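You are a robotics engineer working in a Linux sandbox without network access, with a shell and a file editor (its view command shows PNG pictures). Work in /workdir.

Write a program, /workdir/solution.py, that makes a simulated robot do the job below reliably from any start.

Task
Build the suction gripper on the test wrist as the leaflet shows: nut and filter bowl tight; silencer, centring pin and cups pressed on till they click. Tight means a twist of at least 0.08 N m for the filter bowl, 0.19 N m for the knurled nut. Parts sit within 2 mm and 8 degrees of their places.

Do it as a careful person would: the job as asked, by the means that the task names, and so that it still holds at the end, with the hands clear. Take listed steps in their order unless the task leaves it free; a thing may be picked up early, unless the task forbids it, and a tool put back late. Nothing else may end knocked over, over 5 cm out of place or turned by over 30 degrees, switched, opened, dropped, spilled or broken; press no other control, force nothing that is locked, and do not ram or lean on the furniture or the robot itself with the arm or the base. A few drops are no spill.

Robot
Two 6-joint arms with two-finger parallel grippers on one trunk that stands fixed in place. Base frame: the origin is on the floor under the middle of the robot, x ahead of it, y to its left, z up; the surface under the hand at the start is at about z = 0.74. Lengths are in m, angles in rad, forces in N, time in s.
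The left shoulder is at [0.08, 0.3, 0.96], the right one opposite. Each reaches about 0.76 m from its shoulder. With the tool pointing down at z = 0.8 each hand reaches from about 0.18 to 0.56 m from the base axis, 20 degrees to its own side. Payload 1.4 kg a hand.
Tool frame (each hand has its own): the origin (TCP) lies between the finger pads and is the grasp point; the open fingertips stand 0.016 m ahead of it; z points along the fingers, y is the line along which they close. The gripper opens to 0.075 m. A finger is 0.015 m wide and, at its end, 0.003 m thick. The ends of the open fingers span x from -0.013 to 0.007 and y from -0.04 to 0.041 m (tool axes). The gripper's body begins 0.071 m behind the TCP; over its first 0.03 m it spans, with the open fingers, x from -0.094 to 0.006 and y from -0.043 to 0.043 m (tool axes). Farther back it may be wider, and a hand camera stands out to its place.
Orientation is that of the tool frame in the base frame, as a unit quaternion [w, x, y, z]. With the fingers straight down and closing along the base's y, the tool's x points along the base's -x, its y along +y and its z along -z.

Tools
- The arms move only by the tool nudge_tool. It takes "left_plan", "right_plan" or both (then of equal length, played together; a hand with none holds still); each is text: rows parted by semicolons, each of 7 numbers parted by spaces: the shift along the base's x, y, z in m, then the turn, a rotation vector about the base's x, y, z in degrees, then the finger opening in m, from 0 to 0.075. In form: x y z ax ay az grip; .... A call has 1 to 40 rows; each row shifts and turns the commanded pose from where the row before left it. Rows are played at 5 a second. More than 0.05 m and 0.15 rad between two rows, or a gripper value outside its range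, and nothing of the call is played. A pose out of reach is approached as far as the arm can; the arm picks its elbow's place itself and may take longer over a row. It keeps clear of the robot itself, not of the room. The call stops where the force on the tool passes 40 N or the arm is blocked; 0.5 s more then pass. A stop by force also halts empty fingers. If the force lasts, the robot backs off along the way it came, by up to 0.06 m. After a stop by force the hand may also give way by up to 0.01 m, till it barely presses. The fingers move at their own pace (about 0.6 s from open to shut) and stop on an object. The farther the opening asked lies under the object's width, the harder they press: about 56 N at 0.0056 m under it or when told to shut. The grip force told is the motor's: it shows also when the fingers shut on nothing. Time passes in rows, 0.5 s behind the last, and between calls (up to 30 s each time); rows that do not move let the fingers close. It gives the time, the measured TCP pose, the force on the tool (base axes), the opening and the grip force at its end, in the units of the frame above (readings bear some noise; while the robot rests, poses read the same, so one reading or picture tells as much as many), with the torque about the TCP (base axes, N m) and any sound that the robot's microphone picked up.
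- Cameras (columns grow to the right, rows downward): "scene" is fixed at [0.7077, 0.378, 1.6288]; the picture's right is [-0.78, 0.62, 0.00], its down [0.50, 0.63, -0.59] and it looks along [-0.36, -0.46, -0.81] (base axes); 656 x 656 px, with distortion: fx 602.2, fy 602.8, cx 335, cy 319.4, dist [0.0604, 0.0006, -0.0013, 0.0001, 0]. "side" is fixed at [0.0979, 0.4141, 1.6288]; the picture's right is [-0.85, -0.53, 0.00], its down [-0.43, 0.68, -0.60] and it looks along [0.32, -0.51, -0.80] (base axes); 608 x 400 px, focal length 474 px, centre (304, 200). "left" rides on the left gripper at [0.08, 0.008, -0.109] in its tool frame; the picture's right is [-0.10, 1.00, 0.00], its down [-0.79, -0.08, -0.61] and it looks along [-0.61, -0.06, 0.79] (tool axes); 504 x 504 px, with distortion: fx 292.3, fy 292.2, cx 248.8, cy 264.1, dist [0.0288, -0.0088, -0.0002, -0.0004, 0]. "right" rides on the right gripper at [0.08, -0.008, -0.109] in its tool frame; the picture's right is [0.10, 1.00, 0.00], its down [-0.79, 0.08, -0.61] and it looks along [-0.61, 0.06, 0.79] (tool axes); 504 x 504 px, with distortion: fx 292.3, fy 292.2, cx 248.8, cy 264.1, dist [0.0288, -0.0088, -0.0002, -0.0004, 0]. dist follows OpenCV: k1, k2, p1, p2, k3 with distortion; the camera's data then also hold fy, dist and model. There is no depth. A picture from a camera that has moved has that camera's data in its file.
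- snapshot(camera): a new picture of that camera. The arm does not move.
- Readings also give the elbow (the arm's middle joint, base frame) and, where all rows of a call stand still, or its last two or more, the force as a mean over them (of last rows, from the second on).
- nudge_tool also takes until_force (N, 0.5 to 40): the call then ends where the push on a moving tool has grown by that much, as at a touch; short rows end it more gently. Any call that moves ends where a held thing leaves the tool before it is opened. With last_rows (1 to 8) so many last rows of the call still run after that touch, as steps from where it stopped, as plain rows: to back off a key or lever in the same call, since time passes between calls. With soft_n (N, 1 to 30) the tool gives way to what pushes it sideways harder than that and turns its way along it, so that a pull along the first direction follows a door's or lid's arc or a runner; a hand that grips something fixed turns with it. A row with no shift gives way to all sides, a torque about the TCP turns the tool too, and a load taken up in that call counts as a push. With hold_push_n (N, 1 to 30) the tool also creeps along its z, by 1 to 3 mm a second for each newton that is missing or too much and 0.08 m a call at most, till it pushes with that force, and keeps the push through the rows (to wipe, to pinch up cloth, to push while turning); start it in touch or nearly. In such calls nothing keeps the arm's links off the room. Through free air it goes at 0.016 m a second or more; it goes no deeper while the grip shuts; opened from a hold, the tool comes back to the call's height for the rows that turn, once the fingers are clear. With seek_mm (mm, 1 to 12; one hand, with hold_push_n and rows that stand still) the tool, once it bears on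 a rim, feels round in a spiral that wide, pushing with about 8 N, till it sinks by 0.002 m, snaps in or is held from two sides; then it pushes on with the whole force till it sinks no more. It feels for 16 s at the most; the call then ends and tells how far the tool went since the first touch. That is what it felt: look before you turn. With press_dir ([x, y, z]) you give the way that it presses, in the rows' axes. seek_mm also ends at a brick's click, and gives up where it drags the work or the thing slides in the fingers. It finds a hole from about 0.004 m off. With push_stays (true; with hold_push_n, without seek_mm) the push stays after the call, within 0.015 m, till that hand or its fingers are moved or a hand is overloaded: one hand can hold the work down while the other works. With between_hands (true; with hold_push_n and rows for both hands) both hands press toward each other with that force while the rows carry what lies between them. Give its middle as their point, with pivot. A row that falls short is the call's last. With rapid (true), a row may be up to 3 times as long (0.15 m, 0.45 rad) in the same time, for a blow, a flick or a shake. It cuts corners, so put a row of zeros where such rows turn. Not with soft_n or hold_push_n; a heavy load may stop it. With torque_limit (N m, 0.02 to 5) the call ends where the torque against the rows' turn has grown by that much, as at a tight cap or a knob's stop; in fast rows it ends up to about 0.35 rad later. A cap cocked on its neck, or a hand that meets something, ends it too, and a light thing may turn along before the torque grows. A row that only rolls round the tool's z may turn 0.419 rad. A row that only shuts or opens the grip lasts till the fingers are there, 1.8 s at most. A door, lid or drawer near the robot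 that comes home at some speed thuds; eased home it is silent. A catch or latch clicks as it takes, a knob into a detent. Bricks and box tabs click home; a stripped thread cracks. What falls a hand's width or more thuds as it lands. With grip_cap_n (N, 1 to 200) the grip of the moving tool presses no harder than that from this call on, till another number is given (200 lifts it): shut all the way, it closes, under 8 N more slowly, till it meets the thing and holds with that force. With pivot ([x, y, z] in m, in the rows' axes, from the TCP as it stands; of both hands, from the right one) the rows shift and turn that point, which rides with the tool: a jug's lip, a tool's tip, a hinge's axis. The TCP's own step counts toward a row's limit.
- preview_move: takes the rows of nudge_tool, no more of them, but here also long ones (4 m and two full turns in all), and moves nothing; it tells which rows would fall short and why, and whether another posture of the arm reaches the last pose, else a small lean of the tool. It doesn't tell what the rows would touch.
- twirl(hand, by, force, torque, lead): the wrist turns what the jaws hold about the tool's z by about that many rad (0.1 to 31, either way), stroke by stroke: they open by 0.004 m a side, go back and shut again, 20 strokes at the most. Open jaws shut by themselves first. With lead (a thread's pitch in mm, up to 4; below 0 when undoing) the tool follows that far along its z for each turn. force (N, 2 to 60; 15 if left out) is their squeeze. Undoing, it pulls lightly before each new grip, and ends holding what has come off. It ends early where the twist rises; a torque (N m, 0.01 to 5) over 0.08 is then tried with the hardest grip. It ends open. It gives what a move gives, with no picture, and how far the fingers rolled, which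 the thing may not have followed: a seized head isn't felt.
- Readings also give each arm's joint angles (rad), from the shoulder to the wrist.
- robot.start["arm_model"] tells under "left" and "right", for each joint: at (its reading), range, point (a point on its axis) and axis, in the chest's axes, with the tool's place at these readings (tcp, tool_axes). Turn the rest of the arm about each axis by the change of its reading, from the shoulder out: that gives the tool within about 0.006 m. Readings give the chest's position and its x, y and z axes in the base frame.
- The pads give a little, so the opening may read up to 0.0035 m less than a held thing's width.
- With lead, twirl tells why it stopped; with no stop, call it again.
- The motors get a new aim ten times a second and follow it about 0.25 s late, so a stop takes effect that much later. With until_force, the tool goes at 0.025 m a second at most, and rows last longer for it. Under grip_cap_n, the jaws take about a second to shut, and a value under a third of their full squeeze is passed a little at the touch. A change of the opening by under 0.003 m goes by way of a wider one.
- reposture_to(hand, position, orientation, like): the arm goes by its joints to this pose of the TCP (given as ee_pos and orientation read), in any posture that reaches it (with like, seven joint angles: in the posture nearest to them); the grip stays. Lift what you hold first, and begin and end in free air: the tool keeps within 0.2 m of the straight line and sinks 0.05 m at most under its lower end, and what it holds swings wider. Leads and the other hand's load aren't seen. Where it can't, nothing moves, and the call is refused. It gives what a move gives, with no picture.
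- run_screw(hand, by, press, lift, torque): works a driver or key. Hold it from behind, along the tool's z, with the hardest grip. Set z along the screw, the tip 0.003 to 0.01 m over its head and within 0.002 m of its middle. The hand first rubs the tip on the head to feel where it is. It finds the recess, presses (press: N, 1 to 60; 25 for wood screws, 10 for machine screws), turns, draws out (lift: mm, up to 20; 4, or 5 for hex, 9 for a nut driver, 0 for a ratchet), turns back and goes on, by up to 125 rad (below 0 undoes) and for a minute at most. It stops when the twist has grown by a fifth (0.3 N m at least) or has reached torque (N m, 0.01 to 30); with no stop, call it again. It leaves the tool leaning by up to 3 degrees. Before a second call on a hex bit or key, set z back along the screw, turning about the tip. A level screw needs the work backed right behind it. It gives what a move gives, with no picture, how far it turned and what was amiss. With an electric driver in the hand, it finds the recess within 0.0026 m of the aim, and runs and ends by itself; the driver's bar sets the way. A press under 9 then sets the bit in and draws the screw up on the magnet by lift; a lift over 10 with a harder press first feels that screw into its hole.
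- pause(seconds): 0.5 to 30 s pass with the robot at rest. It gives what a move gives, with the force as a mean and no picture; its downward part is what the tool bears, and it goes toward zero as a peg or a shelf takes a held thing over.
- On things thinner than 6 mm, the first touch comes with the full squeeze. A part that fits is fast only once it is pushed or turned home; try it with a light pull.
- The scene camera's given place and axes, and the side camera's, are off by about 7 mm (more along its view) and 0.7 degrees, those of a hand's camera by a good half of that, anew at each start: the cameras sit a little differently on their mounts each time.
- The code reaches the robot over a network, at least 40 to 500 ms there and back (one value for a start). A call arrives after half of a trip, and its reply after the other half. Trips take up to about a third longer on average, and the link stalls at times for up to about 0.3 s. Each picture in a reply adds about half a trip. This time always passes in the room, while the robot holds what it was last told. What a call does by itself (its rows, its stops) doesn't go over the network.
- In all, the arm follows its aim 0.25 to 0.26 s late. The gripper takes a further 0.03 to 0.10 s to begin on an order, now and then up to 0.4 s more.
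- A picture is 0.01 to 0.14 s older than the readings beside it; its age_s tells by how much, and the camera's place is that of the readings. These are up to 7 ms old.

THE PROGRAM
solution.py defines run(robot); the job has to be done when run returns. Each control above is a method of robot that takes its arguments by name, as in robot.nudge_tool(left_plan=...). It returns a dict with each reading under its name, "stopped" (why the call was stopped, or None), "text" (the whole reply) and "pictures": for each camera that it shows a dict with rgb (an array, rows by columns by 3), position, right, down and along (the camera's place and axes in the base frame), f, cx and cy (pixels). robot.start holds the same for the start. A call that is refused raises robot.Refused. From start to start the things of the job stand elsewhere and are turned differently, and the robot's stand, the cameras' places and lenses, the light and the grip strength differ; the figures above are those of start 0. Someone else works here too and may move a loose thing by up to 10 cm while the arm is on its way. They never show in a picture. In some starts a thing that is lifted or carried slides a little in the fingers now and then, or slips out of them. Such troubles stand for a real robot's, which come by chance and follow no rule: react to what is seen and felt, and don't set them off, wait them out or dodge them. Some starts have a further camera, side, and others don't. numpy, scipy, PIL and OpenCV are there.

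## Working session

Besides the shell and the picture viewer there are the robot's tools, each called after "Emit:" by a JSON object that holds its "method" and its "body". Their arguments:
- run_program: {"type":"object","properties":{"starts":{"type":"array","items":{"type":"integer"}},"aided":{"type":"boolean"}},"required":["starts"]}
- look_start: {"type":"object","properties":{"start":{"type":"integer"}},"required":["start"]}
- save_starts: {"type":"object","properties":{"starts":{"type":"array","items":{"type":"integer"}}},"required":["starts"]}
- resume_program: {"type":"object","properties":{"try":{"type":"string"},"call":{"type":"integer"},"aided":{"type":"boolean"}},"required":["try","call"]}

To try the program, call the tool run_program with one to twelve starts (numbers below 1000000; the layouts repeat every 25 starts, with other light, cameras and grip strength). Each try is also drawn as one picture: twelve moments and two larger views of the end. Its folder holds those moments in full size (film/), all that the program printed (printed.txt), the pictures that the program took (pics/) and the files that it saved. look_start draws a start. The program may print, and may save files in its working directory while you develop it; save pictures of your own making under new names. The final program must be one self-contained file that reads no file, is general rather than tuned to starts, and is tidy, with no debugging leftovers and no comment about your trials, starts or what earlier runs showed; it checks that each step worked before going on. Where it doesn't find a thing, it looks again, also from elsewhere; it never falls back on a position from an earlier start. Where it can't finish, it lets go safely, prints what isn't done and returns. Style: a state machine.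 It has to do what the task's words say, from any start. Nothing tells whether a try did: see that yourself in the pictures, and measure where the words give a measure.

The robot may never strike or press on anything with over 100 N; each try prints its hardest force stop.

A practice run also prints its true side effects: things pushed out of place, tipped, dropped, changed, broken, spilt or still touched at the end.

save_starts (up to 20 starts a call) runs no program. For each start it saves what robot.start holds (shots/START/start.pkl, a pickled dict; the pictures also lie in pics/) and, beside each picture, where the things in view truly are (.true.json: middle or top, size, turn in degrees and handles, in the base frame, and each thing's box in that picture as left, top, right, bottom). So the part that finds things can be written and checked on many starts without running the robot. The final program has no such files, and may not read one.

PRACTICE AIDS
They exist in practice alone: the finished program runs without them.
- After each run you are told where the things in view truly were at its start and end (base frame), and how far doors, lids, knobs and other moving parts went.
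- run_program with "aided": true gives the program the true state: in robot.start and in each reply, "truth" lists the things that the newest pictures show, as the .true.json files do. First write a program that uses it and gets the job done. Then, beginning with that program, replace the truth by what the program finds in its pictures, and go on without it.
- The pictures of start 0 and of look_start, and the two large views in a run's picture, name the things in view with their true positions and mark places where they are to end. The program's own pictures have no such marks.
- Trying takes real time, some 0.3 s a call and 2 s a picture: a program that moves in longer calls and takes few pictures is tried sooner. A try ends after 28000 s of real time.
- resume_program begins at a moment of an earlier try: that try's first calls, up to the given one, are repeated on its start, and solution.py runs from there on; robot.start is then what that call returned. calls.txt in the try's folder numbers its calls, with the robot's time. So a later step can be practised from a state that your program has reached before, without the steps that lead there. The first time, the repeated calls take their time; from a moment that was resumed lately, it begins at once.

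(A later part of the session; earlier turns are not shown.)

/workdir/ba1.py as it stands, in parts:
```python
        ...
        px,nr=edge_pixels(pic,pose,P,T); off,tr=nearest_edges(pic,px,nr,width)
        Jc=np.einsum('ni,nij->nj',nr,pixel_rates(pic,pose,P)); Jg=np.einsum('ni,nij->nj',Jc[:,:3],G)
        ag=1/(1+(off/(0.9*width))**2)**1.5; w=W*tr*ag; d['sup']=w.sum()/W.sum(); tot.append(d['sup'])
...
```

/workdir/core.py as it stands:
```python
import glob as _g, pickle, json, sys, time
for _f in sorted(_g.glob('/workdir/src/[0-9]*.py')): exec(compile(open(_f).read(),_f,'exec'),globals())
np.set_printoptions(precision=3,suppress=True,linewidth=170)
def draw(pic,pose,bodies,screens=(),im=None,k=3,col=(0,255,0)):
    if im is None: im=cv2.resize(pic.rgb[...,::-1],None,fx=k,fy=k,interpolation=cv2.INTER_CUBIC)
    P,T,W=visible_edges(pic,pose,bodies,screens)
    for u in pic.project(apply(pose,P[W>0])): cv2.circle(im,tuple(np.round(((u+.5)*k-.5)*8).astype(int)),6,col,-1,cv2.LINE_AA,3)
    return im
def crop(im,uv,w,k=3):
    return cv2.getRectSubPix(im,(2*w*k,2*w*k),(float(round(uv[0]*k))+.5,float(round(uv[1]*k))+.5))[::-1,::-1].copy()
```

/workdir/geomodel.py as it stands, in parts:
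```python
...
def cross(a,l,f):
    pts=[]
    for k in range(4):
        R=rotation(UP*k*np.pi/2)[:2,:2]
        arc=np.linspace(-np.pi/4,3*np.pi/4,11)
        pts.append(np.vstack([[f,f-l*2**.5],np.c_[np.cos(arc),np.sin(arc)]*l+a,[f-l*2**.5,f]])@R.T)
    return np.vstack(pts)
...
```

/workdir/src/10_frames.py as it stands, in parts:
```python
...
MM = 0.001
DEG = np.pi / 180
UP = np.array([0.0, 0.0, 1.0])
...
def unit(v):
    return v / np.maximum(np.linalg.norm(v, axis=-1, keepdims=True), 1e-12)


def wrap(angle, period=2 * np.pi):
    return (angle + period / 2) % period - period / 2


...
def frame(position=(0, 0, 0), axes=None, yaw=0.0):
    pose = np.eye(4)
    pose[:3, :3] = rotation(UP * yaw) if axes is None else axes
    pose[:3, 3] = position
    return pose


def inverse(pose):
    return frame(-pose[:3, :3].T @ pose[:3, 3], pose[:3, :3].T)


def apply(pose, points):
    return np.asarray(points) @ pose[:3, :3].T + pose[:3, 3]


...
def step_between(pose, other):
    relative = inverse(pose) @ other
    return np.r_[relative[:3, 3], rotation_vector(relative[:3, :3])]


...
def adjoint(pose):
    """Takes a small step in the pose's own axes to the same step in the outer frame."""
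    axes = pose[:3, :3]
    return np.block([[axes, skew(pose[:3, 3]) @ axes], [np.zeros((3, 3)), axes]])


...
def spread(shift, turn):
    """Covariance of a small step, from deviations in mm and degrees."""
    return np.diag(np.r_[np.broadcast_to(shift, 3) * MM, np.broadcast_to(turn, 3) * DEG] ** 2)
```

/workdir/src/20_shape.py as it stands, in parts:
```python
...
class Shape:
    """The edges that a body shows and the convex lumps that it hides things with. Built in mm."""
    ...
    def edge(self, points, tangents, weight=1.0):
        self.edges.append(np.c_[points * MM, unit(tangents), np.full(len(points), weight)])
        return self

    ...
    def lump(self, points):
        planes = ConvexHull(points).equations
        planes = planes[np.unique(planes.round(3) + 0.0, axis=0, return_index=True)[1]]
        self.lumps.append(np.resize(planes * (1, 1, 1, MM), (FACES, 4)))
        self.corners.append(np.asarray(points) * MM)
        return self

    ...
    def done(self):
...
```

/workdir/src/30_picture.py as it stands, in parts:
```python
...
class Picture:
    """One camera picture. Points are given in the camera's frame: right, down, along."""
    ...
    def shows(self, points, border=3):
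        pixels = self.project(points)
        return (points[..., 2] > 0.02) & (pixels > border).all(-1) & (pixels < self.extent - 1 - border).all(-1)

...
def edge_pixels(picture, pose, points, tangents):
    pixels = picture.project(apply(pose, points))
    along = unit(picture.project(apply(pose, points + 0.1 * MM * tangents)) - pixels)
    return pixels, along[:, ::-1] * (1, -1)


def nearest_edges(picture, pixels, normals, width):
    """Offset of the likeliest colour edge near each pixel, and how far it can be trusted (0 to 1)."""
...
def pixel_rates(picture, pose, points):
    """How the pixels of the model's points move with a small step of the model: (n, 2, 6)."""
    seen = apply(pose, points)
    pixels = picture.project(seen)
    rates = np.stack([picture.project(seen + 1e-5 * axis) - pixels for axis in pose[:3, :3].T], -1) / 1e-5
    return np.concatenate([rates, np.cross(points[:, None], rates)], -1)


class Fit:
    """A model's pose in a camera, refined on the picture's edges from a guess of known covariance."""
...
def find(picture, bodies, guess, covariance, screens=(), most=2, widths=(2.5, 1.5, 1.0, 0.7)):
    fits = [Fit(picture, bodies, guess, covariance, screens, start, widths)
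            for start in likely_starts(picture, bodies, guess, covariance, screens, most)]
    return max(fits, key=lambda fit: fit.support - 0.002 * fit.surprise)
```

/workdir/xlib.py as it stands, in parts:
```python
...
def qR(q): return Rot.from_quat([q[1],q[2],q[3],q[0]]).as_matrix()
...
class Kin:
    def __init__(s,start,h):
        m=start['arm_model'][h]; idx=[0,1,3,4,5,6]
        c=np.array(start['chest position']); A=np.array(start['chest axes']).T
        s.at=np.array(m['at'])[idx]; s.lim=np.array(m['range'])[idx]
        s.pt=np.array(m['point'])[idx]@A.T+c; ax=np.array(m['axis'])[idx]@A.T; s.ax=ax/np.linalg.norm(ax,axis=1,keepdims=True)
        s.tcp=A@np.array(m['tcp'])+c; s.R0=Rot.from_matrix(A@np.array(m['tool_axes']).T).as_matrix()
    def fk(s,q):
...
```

```bash
cd /workdir
cat > src/40_kinematics.py <<'EOF'
# ---------------------------------------------------------------- kinematics

REAL_JOINTS = [0, 1, 3, 4, 5, 6]


def turn_about(axis, angles):
    """Rotation matrices about x (0), y (1) or z (2), one for each angle."""
    matrix = np.zeros(np.shape(angles) + (3, 3))
    a, b = (axis + 1) % 3, (axis + 2) % 3
    matrix[..., axis, axis] = 1
    matrix[..., a, a] = matrix[..., b, b] = np.cos(angles)
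    matrix[..., b, a] = np.sin(angles)
    matrix[..., a, b] = -matrix[..., b, a]
    return matrix


class Chain:
    """An arm's geometry: a swivel, three pitch joints, a side swing and a roll. All methods take batches."""

    def __init__(self, start, side):
        model = start["arm_model"][side]
        chest = frame(start["chest position"], np.array(start["chest axes"], float).T)
        at = np.array(model["at"])[REAL_JOINTS]
        points = apply(chest, np.array(model["point"])[REAL_JOINTS])
        axes = unit(np.array(model["axis"])[REAL_JOINTS] @ chest[:3, :3].T)
        tool = chest @ frame(model["tcp"], np.array(model["tool_axes"]).T)
        self.limits = np.array(model["range"])[REAL_JOINTS]
        self.root = np.r_[points[0, :2], points[1, 2]]
        self.offset = np.linalg.norm(points[1] - self.root)
        wrist = points[4] + axes[4] * ((points[5] - points[4]) @ axes[4])
        links = np.diff(np.vstack([points[1:4], wrist]), axis=0)
        self.lengths = np.linalg.norm(links, axis=1)
        level = links @ turn_about(2, -at[0])
        self.bends = wrap(np.arctan2(level[:, 0], level[:, 2]) - np.cumsum(at[1:4])) * (1, 1, 0)
        self.wrist = apply(inverse(tool), wrist) * (1, 0, 1)

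    def forward(self, joints):
        """Tool pose, and a point on and the direction of each joint's axis."""
        swivel = turn_about(2, -joints[..., 0])
        pitches = np.cumsum(joints[..., 1:4], -1) + self.bends
        points = [np.broadcast_to(self.root, swivel[..., 0].shape), self.root + self.offset * swivel[..., 0]]
        for k, length in enumerate(self.lengths):
            pitch = pitches[..., k, None]
            points.append(points[-1] + length * (np.sin(pitch) * swivel[..., 0] + np.cos(pitch) * UP))
        pitched = swivel @ turn_about(1, pitches[..., 2])
        axes = pitched @ turn_about(0, np.pi / 2 - joints[..., 4]) @ turn_about(2, -joints[..., 5])
        pose = np.zeros(axes.shape[:-2] + (4, 4))
        pose[..., :3, :3], pose[..., :3, 3], pose[..., 3, 3] = axes, points[-1] - axes @ self.wrist, 1
        directions = [-swivel[..., 2]] + [swivel[..., 1]] * 3 + [-pitched[..., 0], -axes[..., 2]]
        return pose, np.stack(points + points[-1:], -2), np.stack(directions, -2)

    def pose(self, joints):
        return self.forward(joints)[0]

    def rates(self, joints, point=None):
        """Shift of the point (the TCP if none) and turn of the tool for each joint, in base axes: (6, 6)."""
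        pose, points, directions = self.forward(joints)
        return np.c_[np.cross(directions, (pose[:3, 3] if point is None else point) - points), directions].T

    def solve(self, pose):
        """Joints for a tool pose, and the room (rad) that they leave to their limits and to a straight elbow."""
        axes = pose[..., :3, :3]
        wrist = pose[..., :3, 3] + axes @ self.wrist - self.root
        swivel = -np.arctan2(wrist[..., 1], wrist[..., 0])
        axes = turn_about(2, swivel) @ axes
        swing = np.arccos(np.clip(-axes[..., 1, 2], -1, 1))
        pitch = np.arctan2(axes[..., 0, 2], axes[..., 2, 2]) % (2 * np.pi)
        roll = np.arctan2(-(rest := np.swapaxes(turn_about(1, pitch) @ turn_about(0, np.pi / 2 - swing), -1, -2)
                            @ axes)[..., 1, 0], rest[..., 0, 0])
        upper, lower, last = self.lengths
        out = np.hypot(wrist[..., 0], wrist[..., 1]) - self.offset - last * np.sin(pitch)
        up = wrist[..., 2] - last * np.cos(pitch)
        stretch = (out ** 2 + up ** 2 - upper ** 2 - lower ** 2) / (2 * upper * lower)
        bend = np.arccos(np.clip(stretch, -1, 1))
        shoulder = np.arctan2(out, up) - np.arctan2(lower * np.sin(bend), upper + lower * np.cos(bend))
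        sums = np.stack([shoulder, shoulder + bend, pitch], -1) - self.bends
        joints = np.concatenate([swivel[..., None], np.diff(sums, prepend=0), np.stack([swing, roll], -1)], -1)
        room = np.minimum(joints - self.limits[:, 0], self.limits[:, 1] - joints).min(-1)
        return joints, np.minimum(room, 0.5 * (bend - 0.3) - np.maximum(stretch - 1, 0))
EOF
cat > t1.py <<'EOF'
from geomodel import *
from xlib import qR
import os
for run in sorted(_g.glob('runs/00[89]_start*/log.pkl')) if 0 else sorted(__import__('glob').glob('runs/00[89]_start*/log.pkl')):
    s=int(run.split('start')[1].split('/')[0]); st=pickle.load(open(f'shots/{s}/start.pkl','rb')); L=pickle.load(open(run,'rb'))
    for h in ('left','right'):
        C=Chain(st,h); X=[];Y=[];E=[]
        for l in L:
            if l['h']!=h or 'pc' not in l: continue
            r=l['read']; T=frame(r[h+'_ee_pos'],qR(r[h+'_orientation'])); q,room=C.solve(T)
            assert np.abs(C.pose(q)-T).max()<1e-9
            E.append(q-np.array(r[h+'_joint angles'])[REAL_JOINTS])
            X.append(C.solve(frame(l['pc'],l['Rc']))[0]-q); Y.append(C.rates(q).T@np.r_[r[h+'_force'],r[h+'_wrist_torque']])
        if not X: continue
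        X,Y,E=map(np.array,(X,Y,E)); print(s,h,C.lengths,C.bends,C.wrist,C.offset,'ikerr',E.mean(0),E.std(0))
        f=[np.polyfit(X[:,j],Y[:,j],1) for j in range(6)]
        print('   k',np.array([a[0] for a in f]),'b',np.array([a[1] for a in f]),'res',np.array([np.std(Y[:,j]-np.polyval(f[j],X[:,j])) for j in range(6)]))
        print('   lag mean',X.mean(0),'p10',np.percentile(X,10,axis=0),'p90',np.percentile(X,90,axis=0))
EOF
python t1.py
```

```text
0 left [0.264 0.252 0.074] [-0.   -0.24 -0.  ] [-0.044  0.    -0.166] 0.020000249998437525 ikerr [-0.     0.001 -0.002  0.001  0.    -0.   ] [0.001 0.001 0.002 0.002 0.001 0.001]
   k [ -8.508  20.021 -56.22   23.581   0.849  -2.102] b [ 0.066  0.242  0.55   0.73  -0.031  0.043] res [0.282 0.781 0.942 0.877 0.071 0.112]
   lag mean [-0.004  0.01  -0.004 -0.002 -0.     0.006] p10 [-0.009 -0.019 -0.031 -0.043 -0.029 -0.039] p90 [0.003 0.031 0.019 0.042 0.011 0.043]
0 right [0.264 0.252 0.074] [ 0.   -0.24  0.  ] [-0.044  0.    -0.166] 0.020000999975001255 ikerr [-0.524 -0.     0.    -0.    -0.063 -0.166] [0.611 0.001 0.002 0.002 0.584 1.353]
   k [-56.124  23.321 -56.594  20.995   3.194  -3.68 ] b [0.079 0.342 0.277 0.777 0.002 0.046] res [0.462 0.877 0.933 1.069 0.112 0.167]
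   lag mean [ 0.002  0.014 -0.013  0.004  0.002  0.012] p10 [-0.005 -0.019 -0.047 -0.051 -0.022 -0.049] p90 [0.008 0.035 0.018 0.052 0.032 0.054]
1 right [0.264 0.252 0.074] [-0.699  2.048 -0.   ] [-0.044 -0.    -0.166] 0.020041207548448767 ikerr [ 0.171  0.699 -2.987  2.288 -0.02   0.165] [0.134 0.002 0.002 0.002 0.586 1.559]
   k [ -26.326   32.838 -103.597   31.109    1.125   -3.879] b [ 0.163  0.591  0.691  0.492 -0.008  0.037] res [0.386 0.285 0.994 1.218 0.096 0.163]
   lag mean [ 0.003  0.001 -0.003  0.01   0.003  0.006] p10 [-0.005 -0.03  -0.014 -0.019 -0.03  -0.046] p90 [0.008 0.018 0.019 0.033 0.024 0.049]
12 left [0.264 0.252 0.074] [-0.   -0.24  0.  ] [-0.044  0.    -0.166] 0.020000249998437525 ikerr [ 0. -0. -0. -0. -0.  0.] [0.001 0.001 0.001 0.002 0.001 0.001]
   k [-34.52   -1.606   1.703   0.16   -7.668  -2.934] b [ 0.053 -0.602 -0.641 -0.162 -0.021  0.009] res [0.419 0.251 0.284 0.169 0.13  0.044]
   lag mean [ 0.001  0.073  0.03  -0.114 -0.004 -0.002] p10 [-0.007  0.022  0.001 -0.172 -0.013 -0.011] p90 [ 0.008  0.114  0.062 -0.038  0.004  0.009]
12 right [0.264 0.252 0.074] [-0.   -0.24 -0.  ] [-0.044 -0.    -0.166] 0.020000249998437525 ikerr [-0.444  0.    -0.001  0.     0.137  0.248] [0.406 0.001 0.002 0.001 1.122 1.662]
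   k [-73.141  14.072  -9.271   5.554  -0.474  -3.348] b [-0.084 -0.857 -0.471  0.029  0.031 -0.007] res [0.231 0.137 0.16  0.095 0.116 0.052]
   lag mean [-0.001  0.017  0.003 -0.028 -0.004  0.002] p10 [-0.005  0.01  -0.002 -0.042 -0.016 -0.006] p90 [ 0.006  0.023  0.01  -0.017  0.011  0.009]
13 left [0.264 0.252 0.074] [-0.   -0.24 -0.  ] [-0.044 -0.    -0.166] 0.020000999975001255 ikerr [ 0.     0.001 -0.001  0.001  0.     0.   ] [0.001 0.002 0.003 0.002 0.001 0.001]
   k [-41.684 -17.685   6.792   5.965  -4.448  -4.55 ] b [ 0.116 -0.238 -0.525  0.093 -0.012 -0.005] res [0.236 0.212 0.265 0.166 0.074 0.037]
   lag mean [-0.001  0.022  0.004 -0.036  0.002 -0.003] p10 [-0.007  0.016 -0.005 -0.049 -0.012 -0.01 ] p90 [ 0.004  0.028  0.012 -0.023  0.013  0.004]
13 right [0.264 0.252 0.074] [-0.   -0.24  0.  ] [-0.044  0.    -0.166] 0.020000000000000004 ikerr [-0.994  0.     0.001 -0.001 -0.23  -0.339] [0.593 0.001 0.002 0.002 1.019 1.909]
   k [-58.038  -8.041 -10.949   9.836  -3.612  -2.254] b [-0.125 -0.465 -0.262  0.314  0.026 -0.019] res [0.177 0.349 0.426 0.278 0.058 0.039]
   lag mean [ 0.     0.012  0.014 -0.039  0.003  0.006] p10 [-0.007  0.005  0.    -0.049 -0.014 -0.002] p90 [ 0.006  0.018  0.029 -0.029  0.014  0.012]
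23 left [0.264 0.252 0.074] [ 0.   -0.24 -0.  ] [-0.044 -0.    -0.166] 0.020000249998437525 ikerr [ 0. -0.  0.  0. -0. -0.] [0.001 0.001 0.001 0.001 0.001 0.001]
   k [-51.026  13.153  -5.097   6.178  -0.262  -2.356] b [-0.071 -0.913 -0.51   0.133  0.001  0.005] res [0.183 0.322 0.32  0.16  0.095 0.028]
   lag mean [-0.002  0.02   0.008 -0.047  0.003  0.   ] p10 [-0.007  0.015 -0.    -0.064 -0.007 -0.009] p90 [ 0.003  0.025  0.017 -0.035  0.013  0.01 ]
23 right [0.264 0.252 0.074] [-0.   -0.24 -0.  ] [-0.044 -0.    -0.166] 0.020000249998437525 ikerr [-0.782 -0.     0.     0.     0.098  0.335] [0.453 0.001 0.002 0.001 1.111 1.678]
   k [-49.928 -41.189 -18.581  -7.117   2.154  -7.878] b [ 0.032  0.374 -0.026 -0.344 -0.01   0.031] res [0.413 0.56  0.796 0.505 0.123 0.049]
   lag mean [ 0.001  0.021  0.015 -0.047  0.002  0.005] p10 [-0.004  0.013  0.001 -0.061 -0.011 -0.006] p90 [ 0.007  0.03   0.032 -0.027  0.015  0.012]
```

```bash
cd /workdir && python -c "
import pickle,numpy as np
np.set_printoptions(precision=4,suppress=True,linewidth=150)
for s in (0,1):
  st=pickle.load(open(f'shots/{s}/start.pkl','rb'))
  for k in ('at','range','axis'): print(k,np.array(st['arm_model']['right'][k]).tolist())
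for s in range(40):
  st=pickle.load(open(f'shots/{s}/start.pkl','rb'))
  print(s,st['left_ee_pos'],st['right_ee_pos'],st['left_orientation'],st['chest position'],list(st['pictures'])) if s<26 else 0
"; ls runs; cat runs/009_start12/printed.txt | tail -5; grep -c . runs/009_start12/calls.txt; sed -n 1,12p runs/009_start12/calls.txt | cut -c1-200
```

```text
at [0.00663, 0.46373, 0.0, 1.6359, 1.03585, 1.58144, -0.01274]
range [[-2.58309, 3.01942], [-1.53589, 2.05949], [0.0, 0.0], [0.03491, 3.05433], [-1.53589, 1.53589], [0.03491, 3.10669], [-2.05949, 2.05949]]
axis [[0.0, 0.0, 1.0], [-0.0066, 1.0, 0.0], [0.0, 0.0, 0.0], [-0.0066, 1.0, 0.0], [-0.0066, 1.0, 0.0], [-1.0, -0.0066, -0.0061], [0.0061, -0.0107, -0.9999]]
at [-1.08367, 0.44017, 0.0, 1.69105, 1.02084, 1.57586, -1.07477]
range [[-2.58309, 3.01942], [-1.53589, 2.05949], [0.0, 0.0], [0.03491, 3.05433], [-1.53589, 1.53589], [0.03491, 3.10669], [-2.05949, 2.05949]]
axis [[0.0, 0.0, 1.0], [0.8837, 0.468, 0.0], [0.0, 0.0, 0.0], [0.8837, 0.468, 0.0], [0.8837, 0.468, 0.0], [-0.468, 0.8837, 0.0106], [-0.0095, 0.0069, -0.9999]]
0 [0.3971, 0.2978, 0.8838] [0.3972, -0.3, 0.8838] [0.003, 0.008, 1.0, -0.004] [-0.0001, -0.0, 0.96] ['scene', 'right', 'left', 'side']
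1 [0.3962, 0.3017, 0.8841] [0.1882, -0.6265, 0.8796] [0.001, 0.007, 1.0, 0.006] [-0.0, 0.0001, 0.96] ['scene', 'right', 'left', 'side']
2 [0.3974, 0.3002, 0.884] [0.3972, -0.3048, 0.884] [0.003, 0.003, 1.0, -0.003] [-0.0002, 0.0, 0.9599] ['scene', 'right', 'left', 'side']
3 [0.3978, 0.2991, 0.8841] [0.3975, -0.299, 0.8838] [0.004, 0.004, 1.0, -0.005] [0.0001, -0.0001, 0.9601] ['scene', 'right', 'left', 'side']
4 [0.3989, 0.3024, 0.8854] [0.3973, -0.3022, 0.8838] [0.006, 0.007, 1.0, 0.007] [0.0001, 0.0001, 0.9599] ['scene', 'right', 'left', 'side']
5 [0.3978, 0.3046, 0.8841] [0.3973, -0.3043, 0.8839] [0.004, 0.002, 1.0, 0.006] [0.0, -0.0001, 0.96] ['scene', 'right', 'left', 'side']
6 [0.3974, 0.3046, 0.8862] [0.398, -0.3047, 0.8844] [0.004, 0.002, 1.0, 0.007] [-0.0001, 0.0001, 0.96] ['scene', 'right', 'left', 'side']
7 [0.3969, 0.3005, 0.8838] [0.3977, -0.3042, 0.8843] [0.002, 0.007, 1.0, 0.003] [-0.0001, 0.0001, 0.9601] ['scene', 'right', 'left', 'side']
8 [0.3977, 0.3013, 0.8838] [0.397, -0.2996, 0.8843] [0.004, 0.003, 1.0, -0.001] [0.0, -0.0001, 0.96] ['scene', 'right', 'left', 'side']
9 [0.3973, 0.3029, 0.8881] [0.1871, -0.6255, 0.8808] [0.004, 0.001, 1.0, 0.001] [0.0, -0.0003, 0.9601] ['scene', 'right', 'left', 'side']
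10 [0.3977, 0.3015, 0.8841] [0.2278, -0.6116, 0.8804] [0.004, 0.001, 1.0, -0.003] [-0.0, -0.0001, 0.9602] ['scene', 'right', 'left', 'side']
11 [0.3973, 0.2991, 0.8836] [0.3977, -0.3049, 0.8845] [0.003, 0.01, 1.0, 0.005] [0.0, -0.0, 0.96] ['scene', 'right', 'left', 'side']
12 [0.3976, 0.3026, 0.884] [0.3975, -0.3006, 0.8842] [0.003, 0.002, 1.0, 0.0] [-0.0001, -0.0001, 0.96] ['scene', 'right', 'left', 'side']
13 [0.3969, 0.3004, 0.8843] [0.3972, -0.3036, 0.8839] [0.002, 0.008, 1.0, 0.007] [-0.0001, 0.0002, 0.9601] ['scene', 'right', 'left', 'side']
14 [0.3972, 0.3004, 0.8836] [0.3973, -0.2994, 0.8841] [0.003, 0.006, 1.0, 0.001] [-0.0, -0.0001, 0.96] ['scene', 'right', 'left', 'side']
15 [0.3975, 0.2994, 0.8838] [0.3974, -0.3047, 0.8844] [0.003, 0.01, 1.0, 0.006] [-0.0001, -0.0001, 0.96] ['scene', 'right', 'left', 'side']
16 [0.3971, 0.3011, 0.8842] [0.3974, -0.2972, 0.8842] [0.003, 0.001, 1.0, -0.005] [-0.0001, -0.0001, 0.96] ['scene', 'right', 'left', 'side']
17 [0.3972, 0.2998, 0.884] [0.3973, -0.3007, 0.8844] [0.004, 0.009, 1.0, 0.005] [0.0, 0.0001, 0.9599] ['scene', 'right', 'left', 'side']
18 [0.3981, 0.2998, 0.8844] [0.3966, -0.3004, 0.884] [0.005, 0.003, 1.0, -0.007] [0.0002, -0.0, 0.96] ['scene', 'right', 'left', 'side']
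19 [0.3972, 0.2967, 0.8874] [0.1877, -0.629, 0.8829] [0.004, 0.009, 1.0, -0.006] [0.0001, 0.0, 0.9599] ['scene', 'right', 'left', 'side']
20 [0.3952, 0.3013, 0.8896] [0.3973, -0.2999, 0.8842] [-0.002, 0.002, 1.0, -0.006] [0.0, -0.0, 0.9601] ['scene', 'right', 'left', 'side']
21 [0.397, 0.2959, 0.8838] [0.3973, -0.3017, 0.8838] [0.003, 0.008, 1.0, -0.006] [0.0001, 0.0, 0.9602] ['scene', 'right', 'left', 'side']
22 [0.3976, 0.3044, 0.8847] [0.3975, -0.3002, 0.8836] [0.004, 0.003, 1.0, 0.005] [-0.0001, -0.0002, 0.96] ['scene', 'right', 'left', 'side']
23 [0.3969, 0.2978, 0.8846] [0.3977, -0.3003, 0.8836] [0.004, 0.006, 1.0, -0.006] [0.0001, 0.0, 0.96] ['scene', 'right', 'left', 'side']
24 [0.3979, 0.3002, 0.8846] [0.2189, -0.6177, 0.8845] [0.004, 0.006, 1.0, 0.002] [0.0, 0.0, 0.96] ['scene', 'right', 'left', 'side']
25 [0.3973, 0.3, 0.884] [0.3971, -0.3044, 0.884] [0.004, 0.006, 1.0, 0.0] [-0.0, 0.0, 0.9601] ['scene', 'right', 'left', 'side']
002_start1
004_start0
005_start1
006_start0
006_start3
007_start0
008_start0
008_start1
009_start12
009_start13
009_start23
171
1 1.2 s nudge_tool
2 2.8 s nudge_tool
3 3.9 s nudge_tool
4 5.5 s nudge_tool
5 7.8 s nudge_tool
6 10.0 s nudge_tool
7 10.2 s snapshot
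8 12.1 s nudge_tool
9 15.8 s nudge_tool
10 18.3 s nudge_tool
11 18.5 s snapshot
12 20.4 s nudge_tool
```

```bash
cd /workdir && python - <<'EOF'
import re
s=open('src/40_kinematics.py').read()
s=s.replace('''        at = np.array(model["at"])[REAL_JOINTS]
''','''        mirror = np.sign(-model["axis"][0][2]) ** np.array([1, 0, 0, 0, 1, 1])
        at = (np.array(model["at"])[REAL_JOINTS] - MIDDLE) * mirror + MIDDLE
''').replace('''self.limits = np.array(model["range"])[REAL_JOINTS]''','''self.limits = np.sort((np.array(model["range"])[REAL_JOINTS].T - MIDDLE) * mirror + MIDDLE, axis=0).T''').replace('''REAL_JOINTS = [0, 1, 3, 4, 5, 6]
''','''REAL_JOINTS = [0, 1, 3, 4, 5, 6]
MIDDLE = np.array([0, 0, 0, 0, np.pi / 2, 0])
''')
open('src/40_kinematics.py','w').write(s)
EOF
python t1.py | cut -c1-200 | grep -v "^   "; python - <<'EOF'
import pickle,cv2,numpy as np
ims=[]
for s,h in ((12,'left'),(7,'right'),(13,'right')):
    st=pickle.load(open(f'/workdir/shots/{s}/start.pkl','rb')); im=st['pictures'][h]['rgb'][0:270,60:440,::-1]
    ims.append(cv2.resize(im,None,fx=2,fy=2,interpolation=cv2.INTER_CUBIC))
st=pickle.load(open(f'/workdir/shots/12/start.pkl','rb')); im=st['pictures']['left']['rgb'][150:240,110:237,::-1]
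im=(255*(im/255.)**0.5).astype(np.uint8)
ims.append(cv2.resize(im,(760,540),interpolation=cv2.INTER_CUBIC))
cv2.imwrite('/workdir/v/f.png',np.vstack([np.hstack(ims[:2]),np.hstack(ims[2:])]))
EOF
```

```text
0 left [0.264 0.252 0.074] [-0.   -0.24 -0.  ] [-0.044  0.    -0.166] 0.020000249998437525 ikerr [-0.     0.001 -0.002  0.001  0.    -0.   ] [0.001 0.001 0.002 0.002 0.001 0.001]
0 right [0.264 0.252 0.074] [ 0.   -0.24  0.  ] [-0.044  0.    -0.166] 0.020000999975001255 ikerr [-0.524 -0.     0.    -0.    -0.063 -0.166] [0.611 0.001 0.002 0.002 0.584 1.353]
1 right [0.264 0.252 0.074] [-0.   -0.24  0.  ] [-0.044 -0.    -0.166] 0.020041207548448767 ikerr [ 0.171  0.    -0.     0.    -0.02   0.165] [0.134 0.002 0.002 0.002 0.586 1.559]
12 left [0.264 0.252 0.074] [-0.   -0.24  0.  ] [-0.044  0.    -0.166] 0.020000249998437525 ikerr [ 0. -0. -0. -0. -0.  0.] [0.001 0.001 0.001 0.002 0.001 0.001]
12 right [0.264 0.252 0.074] [-0.   -0.24 -0.  ] [-0.044 -0.    -0.166] 0.020000249998437525 ikerr [-0.444  0.    -0.001  0.     0.137  0.248] [0.406 0.001 0.002 0.001 1.122 1.662]
13 left [0.264 0.252 0.074] [-0.   -0.24 -0.  ] [-0.044 -0.    -0.166] 0.020000999975001255 ikerr [ 0.     0.001 -0.001  0.001  0.     0.   ] [0.001 0.002 0.003 0.002 0.001 0.001]
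13 right [0.264 0.252 0.074] [-0.   -0.24  0.  ] [-0.044  0.    -0.166] 0.020000000000000004 ikerr [-0.994  0.     0.001 -0.001 -0.23  -0.339] [0.593 0.001 0.002 0.002 1.019 1.909]
23 left [0.264 0.252 0.074] [ 0.   -0.24 -0.  ] [-0.044 -0.    -0.166] 0.020000249998437525 ikerr [ 0. -0.  0.  0. -0. -0.] [0.001 0.001 0.001 0.001 0.001 0.001]
23 right [0.264 0.252 0.074] [-0.   -0.24 -0.  ] [-0.044 -0.    -0.166] 0.020000249998437525 ikerr [-0.782 -0.     0.     0.     0.098  0.335] [0.453 0.001 0.002 0.001 1.111 1.678]
```

View /workdir/v/f.png

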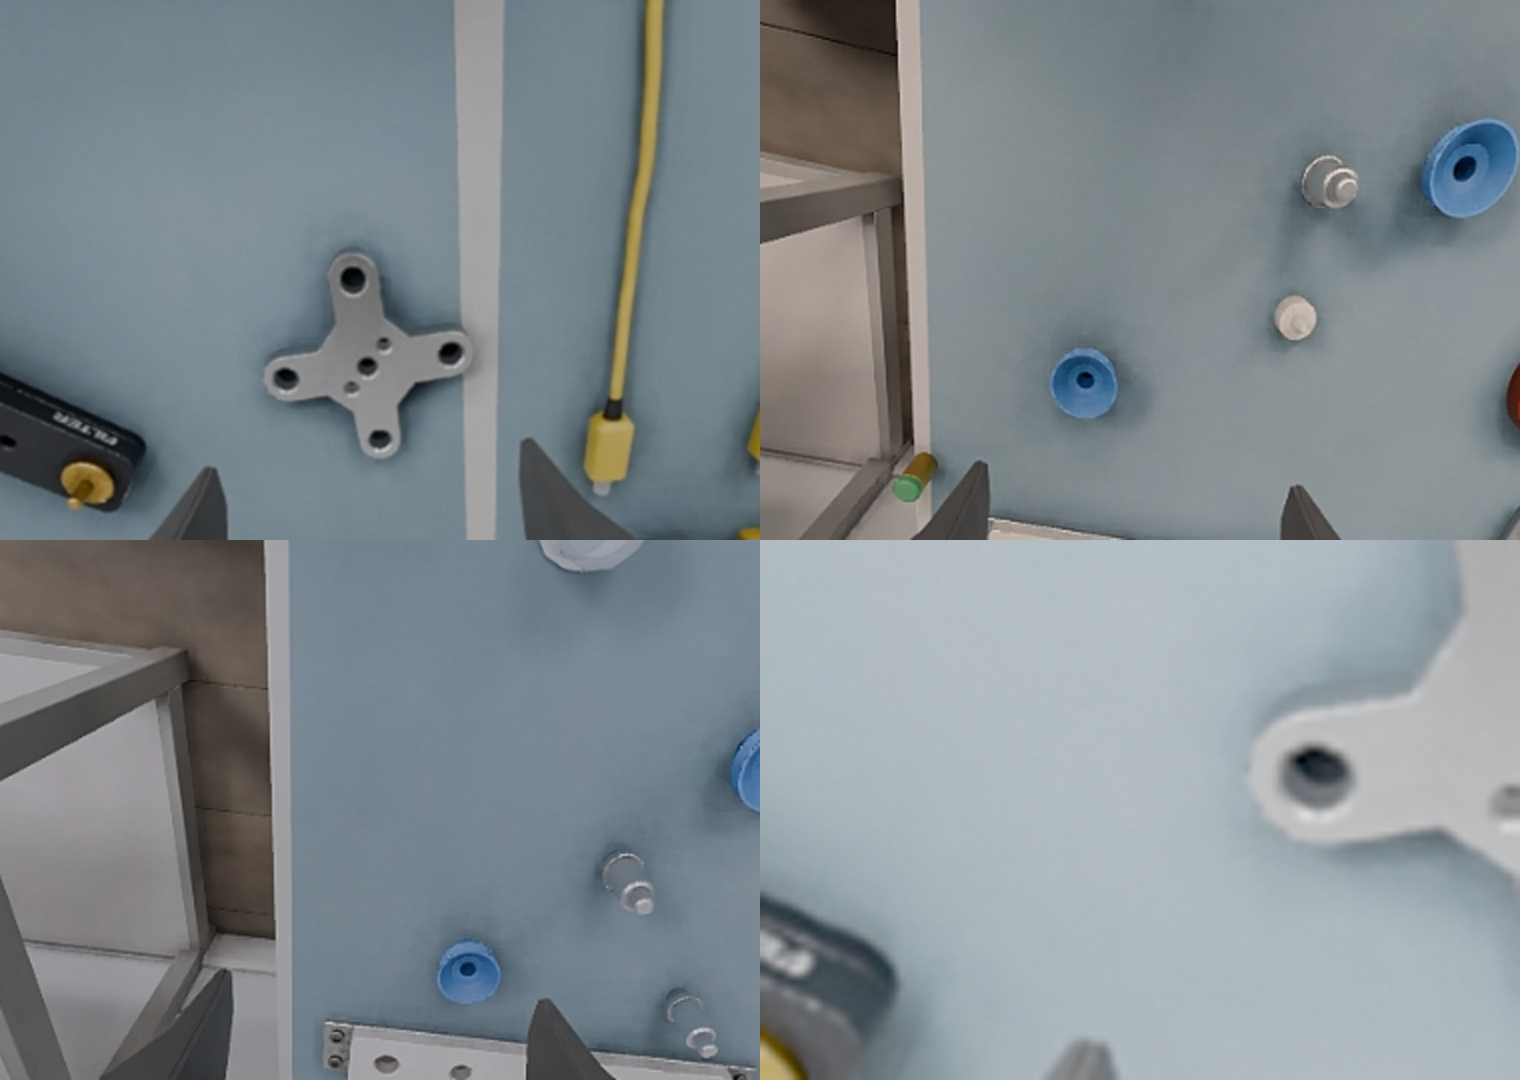

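```bash
cd /workdir && cat > fing.py <<'EOF'
from geomodel import *
from xlib import qR
Z=np.array([16,13,8,2,-6,-14,-24,-36,-48.])
P0=np.r_[[-8,-10,-13,-17,-23,-29,-36,-45,-54],[2.6,3,3.6,4.6,6.4,8.5,12,17,23],16.]
def curves(p):
    far=np.c_[p[:9],np.zeros(9),np.r_[p[18],Z[1:]]]; near=np.c_[np.full(9,5.),p[9:18],np.r_[p[18],Z[1:]]]
    return np.vstack([far[::-1],[[p[0],p[9],p[18]]],near])
def shape(p,o):
    s=Shape(); c=curves(p)
    for k in (-1,1):
        cc=(c+[0,o*500,0])*[1,k,1]
        for i,(a,b) in enumerate(zip(cc,cc[1:])): 
            n=[6,6,5,4,4,4,4,3,3,4,3,4,4,4,4,5,6,6][i]; al=(np.arange(n)[:,None]+.5)/n; s.edge(a+al*(b-a),np.tile(b-a,(n,1)))
    s.lump(np.array([(x,y,z) for x in (0,1) for y in (0,1) for z in (-300,-301)],float))
    return s.done()
if __name__=='__main__':
    items=[]
    for s in range(40):
        st=pickle.load(open(f'shots/{s}/start.pkl','rb'))
        for h in ('left','right'):
            pic=Picture(st['pictures'][h]); T=frame(st[h+'_ee_pos'],qR(st[h+'_orientation'])); g=inverse(pic.pose)@T
            A=adjoint(inverse(g)); items.append(dict(pic=pic,g=g,cov=A@spread(3,.4)@A.T,pose=None,h=h,s=s))
    p=P0.copy()
    for it,w in enumerate((4,3,3,2,2,1.5,1,1,1,1)):
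        S=shape(p,.075); dS=[(shape(p+1e-3*e,.075).edges[:,:3]-S.edges[:,:3])/1e-3 for e in np.eye(19)]; G=np.stack(dS,-1)
        H=np.eye(19)*.01;b=(P0-p)*.01;sup=[]
        for d in items:
            pic=d['pic']
            if it in(0,4): f=find(pic,[(S,np.eye(4))],d['g'],d['cov'],widths=(4,3,2)); pic.__dict__.pop('maps',None)
            else: f=Fit(pic,[(S,np.eye(4))],d['g'],d['cov'],(),d['pose'],(w,w))
            d['pose']=f.pose; d['sup']=f.support; sup.append(f.support)
            if it and f.support<thr: continue
            P,T=S.edges[:,:3],S.edges[:,3:6]; px,nr=edge_pixels(pic,f.pose,P,T); off,tr=nearest_edges(pic,px,nr,w)
            Jc=np.einsum('ni,nij->nj',nr,pixel_rates(pic,f.pose,P)); Jg=np.einsum('ni,nij->nj',Jc[:,:3],G)
            wt=tr/(1+(off/w)**2)**1.5*pic.shows(apply(f.pose,P)); pr=np.linalg.inv(d['cov'])
            Hi=np.linalg.inv(Jc.T@(wt[:,None]*Jc)+pr); bc=Jc.T@(wt*off)+pr@step_between(f.pose,d['g']); Hcg=Jc.T@(wt[:,None]*Jg)
            H+=Jg.T@(wt[:,None]*Jg)-Hcg.T@Hi@Hcg; b+=Jg.T@(wt*off)-Hcg.T@Hi@bc
        thr=np.percentile(sup,30); p+=np.linalg.solve(H,b); print(w,np.percentile(sup,[10,50,90]),p.round(1))
    E=np.array([step_between(inverse(d['g']),inverse(d['pose'])) for d in items if d['sup']>thr]); print(E.mean(0)/np.r_[[MM]*3,[DEG]*3],E.std(0)/np.r_[[MM]*3,[DEG]*3])
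    pickle.dump(p,open('finger.pkl','wb')); ims=[]
    for d in [items[i] for i in (24,15,27,1)]:
        im=draw(d['pic'],d['pose'],[(S,np.eye(4))],k=2); ims.append(im[380:860,60:940]); print(d['s'],d['h'],d['sup'])
    cv2.imwrite('v/f.png',np.vstack([np.hstack(ims[:2]),np.hstack(ims[2:])]))
EOF
time python fing.py
```

```text
4 [0.656 0.702 0.728] [ -7.6  -9.1 -13.3 -18.6 -24.  -29.3 -35.3 -43.4 -53.1   1.6   2.3   3.2   4.2   5.4   7.3  11.5  16.5  21.5  15.2]
3 [0.782 0.817 0.848] [ -7.   -9.1 -13.4 -19.  -24.2 -29.5 -35.6 -43.6 -52.8   0.6   2.    3.    4.    5.4   7.   11.3  16.3  21.4  15.4]
3 [0.809 0.846 0.873] [ -5.5  -8.6 -12.7 -18.3 -23.6 -28.8 -35.1 -43.  -52.1   0.    2.2   3.2   4.2   5.6   7.2  11.5  16.6  21.6  14.6]
2 [0.8   0.84  0.877] [ -4.7  -7.8 -12.  -17.6 -23.1 -28.2 -34.5 -42.5 -51.5  -0.1   2.3   3.3   4.3   5.7   7.3  11.6  16.6  21.6  13.8]
2 [0.806 0.849 0.884] [ -4.2  -7.4 -11.5 -17.2 -22.8 -27.9 -34.1 -42.1 -51.1  -0.2   2.3   3.3   4.4   5.8   7.3  11.5  16.6  21.6  13.2]
1.5 [0.776 0.826 0.868] [ -3.9  -6.9 -11.3 -16.9 -22.6 -27.7 -33.9 -41.9 -50.6  -0.2   2.4   3.4   4.4   5.8   7.3  11.6  16.6  21.7  12.9]
1 [0.716 0.775 0.826] [ -3.9  -6.6 -11.  -16.6 -22.3 -27.3 -33.6 -41.6 -50.2  -0.2   2.4   3.4   4.5   5.9   7.4  11.6  16.7  21.7  12.8]
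1 [0.712 0.769 0.829] [ -3.8  -6.5 -10.9 -16.5 -22.3 -27.3 -33.7 -41.8 -50.4  -0.2   2.4   3.4   4.5   5.9   7.4  11.6  16.7  21.7  12.7]
1 [0.72  0.776 0.83 ] [ -3.7  -6.4 -10.9 -16.5 -22.3 -27.3 -33.6 -41.8 -50.4  -0.2   2.4   3.4   4.5   5.9   7.4  11.6  16.7  21.7  12.7]
1 [0.719 0.78  0.83 ] [ -3.6  -6.3 -10.9 -16.4 -22.2 -27.2 -33.6 -41.7 -50.3  -0.2   2.4   3.4   4.5   5.9   7.4  11.6  16.7  21.7  12.7]
[-0.371  2.169 -0.481 -0.032  0.004 -0.052] [2.109 2.227 3.931 0.192 0.15  0.224]
12 left 0.8033651587844318
7 right 0.806116577176999
13 right 0.7701704464999933
0 right 0.7983863124830212
real	0m35.651s
user	0m32.265s
sys	0m2.346s
```

View /workdir/v/f.png

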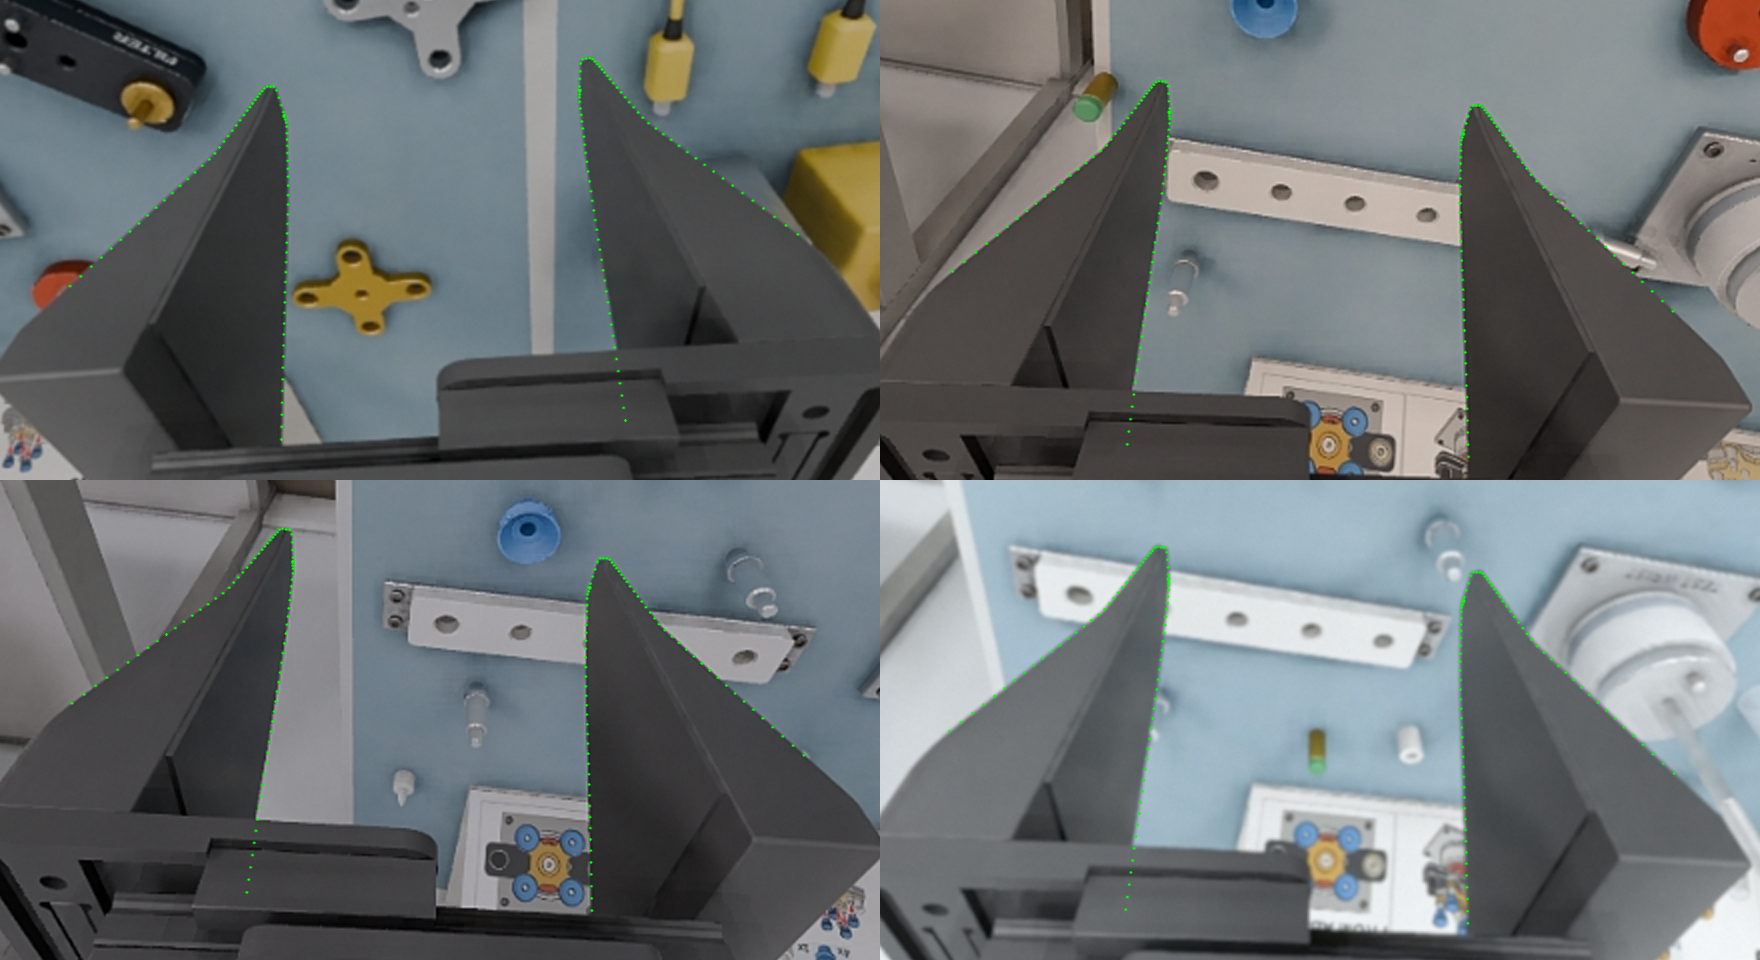

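```bash
cd /workdir && python - <<'EOF'
s=open('fing.py').read()
a=s.index('Z=np.array'); b=s.index('def shape')
s=s[:a]+'''Z=np.array([16,12,7,1,-6,-14,-24,-36,-48.])
P0=np.r_[[-7,-10,-13,-17,-23,-29,-36,-45,4],[2.2,2.6,3.3,4.3,5.8,7.4,11.6,16.7,21.7],5.]
def curves(p):
    far=np.c_[p[:8],np.zeros(8),Z[:8]]; near=np.c_[np.interp(Z,[0,16],[p[18],p[8]]),p[9:18],Z]
    return np.vstack([far[::-1],[[p[8],0,16]],near])
'''+s[b:]
s=s.replace("[6,6,5,4,4,4,4,3,3,4,3,4,4,4,4,5,6,6]","[5,5,4,4,4,4,3,10,5,4,4,4,4,4,5,6,6]")
open('fing.py','w').write(s)
EOF
time python fing.py | tail -7
```

```text
1 [0.768 0.843 0.895] [ -4.5  -8.3 -12.8 -17.9 -22.4 -27.5 -33.8 -41.7   6.    2.6   3.    3.3   3.6   4.7   6.2  10.5  15.5  20.5   8.3]
1 [0.766 0.844 0.895] [ -4.4  -8.2 -12.7 -17.9 -22.3 -27.5 -33.8 -41.7   6.1   2.6   3.    3.3   3.6   4.7   6.2  10.5  15.5  20.5   8.3]
[-0.406 -0.499  0.773  0.066 -0.038 -0.08 ] [2.041 2.176 3.958 0.218 0.156 0.257]
12 left 0.8715930098635282
7 right 0.87986127521183
13 right 0.8673744077056873
0 right 0.877330629664362
real	0m36.002s
user	0m32.062s
sys	0m2.338s
```

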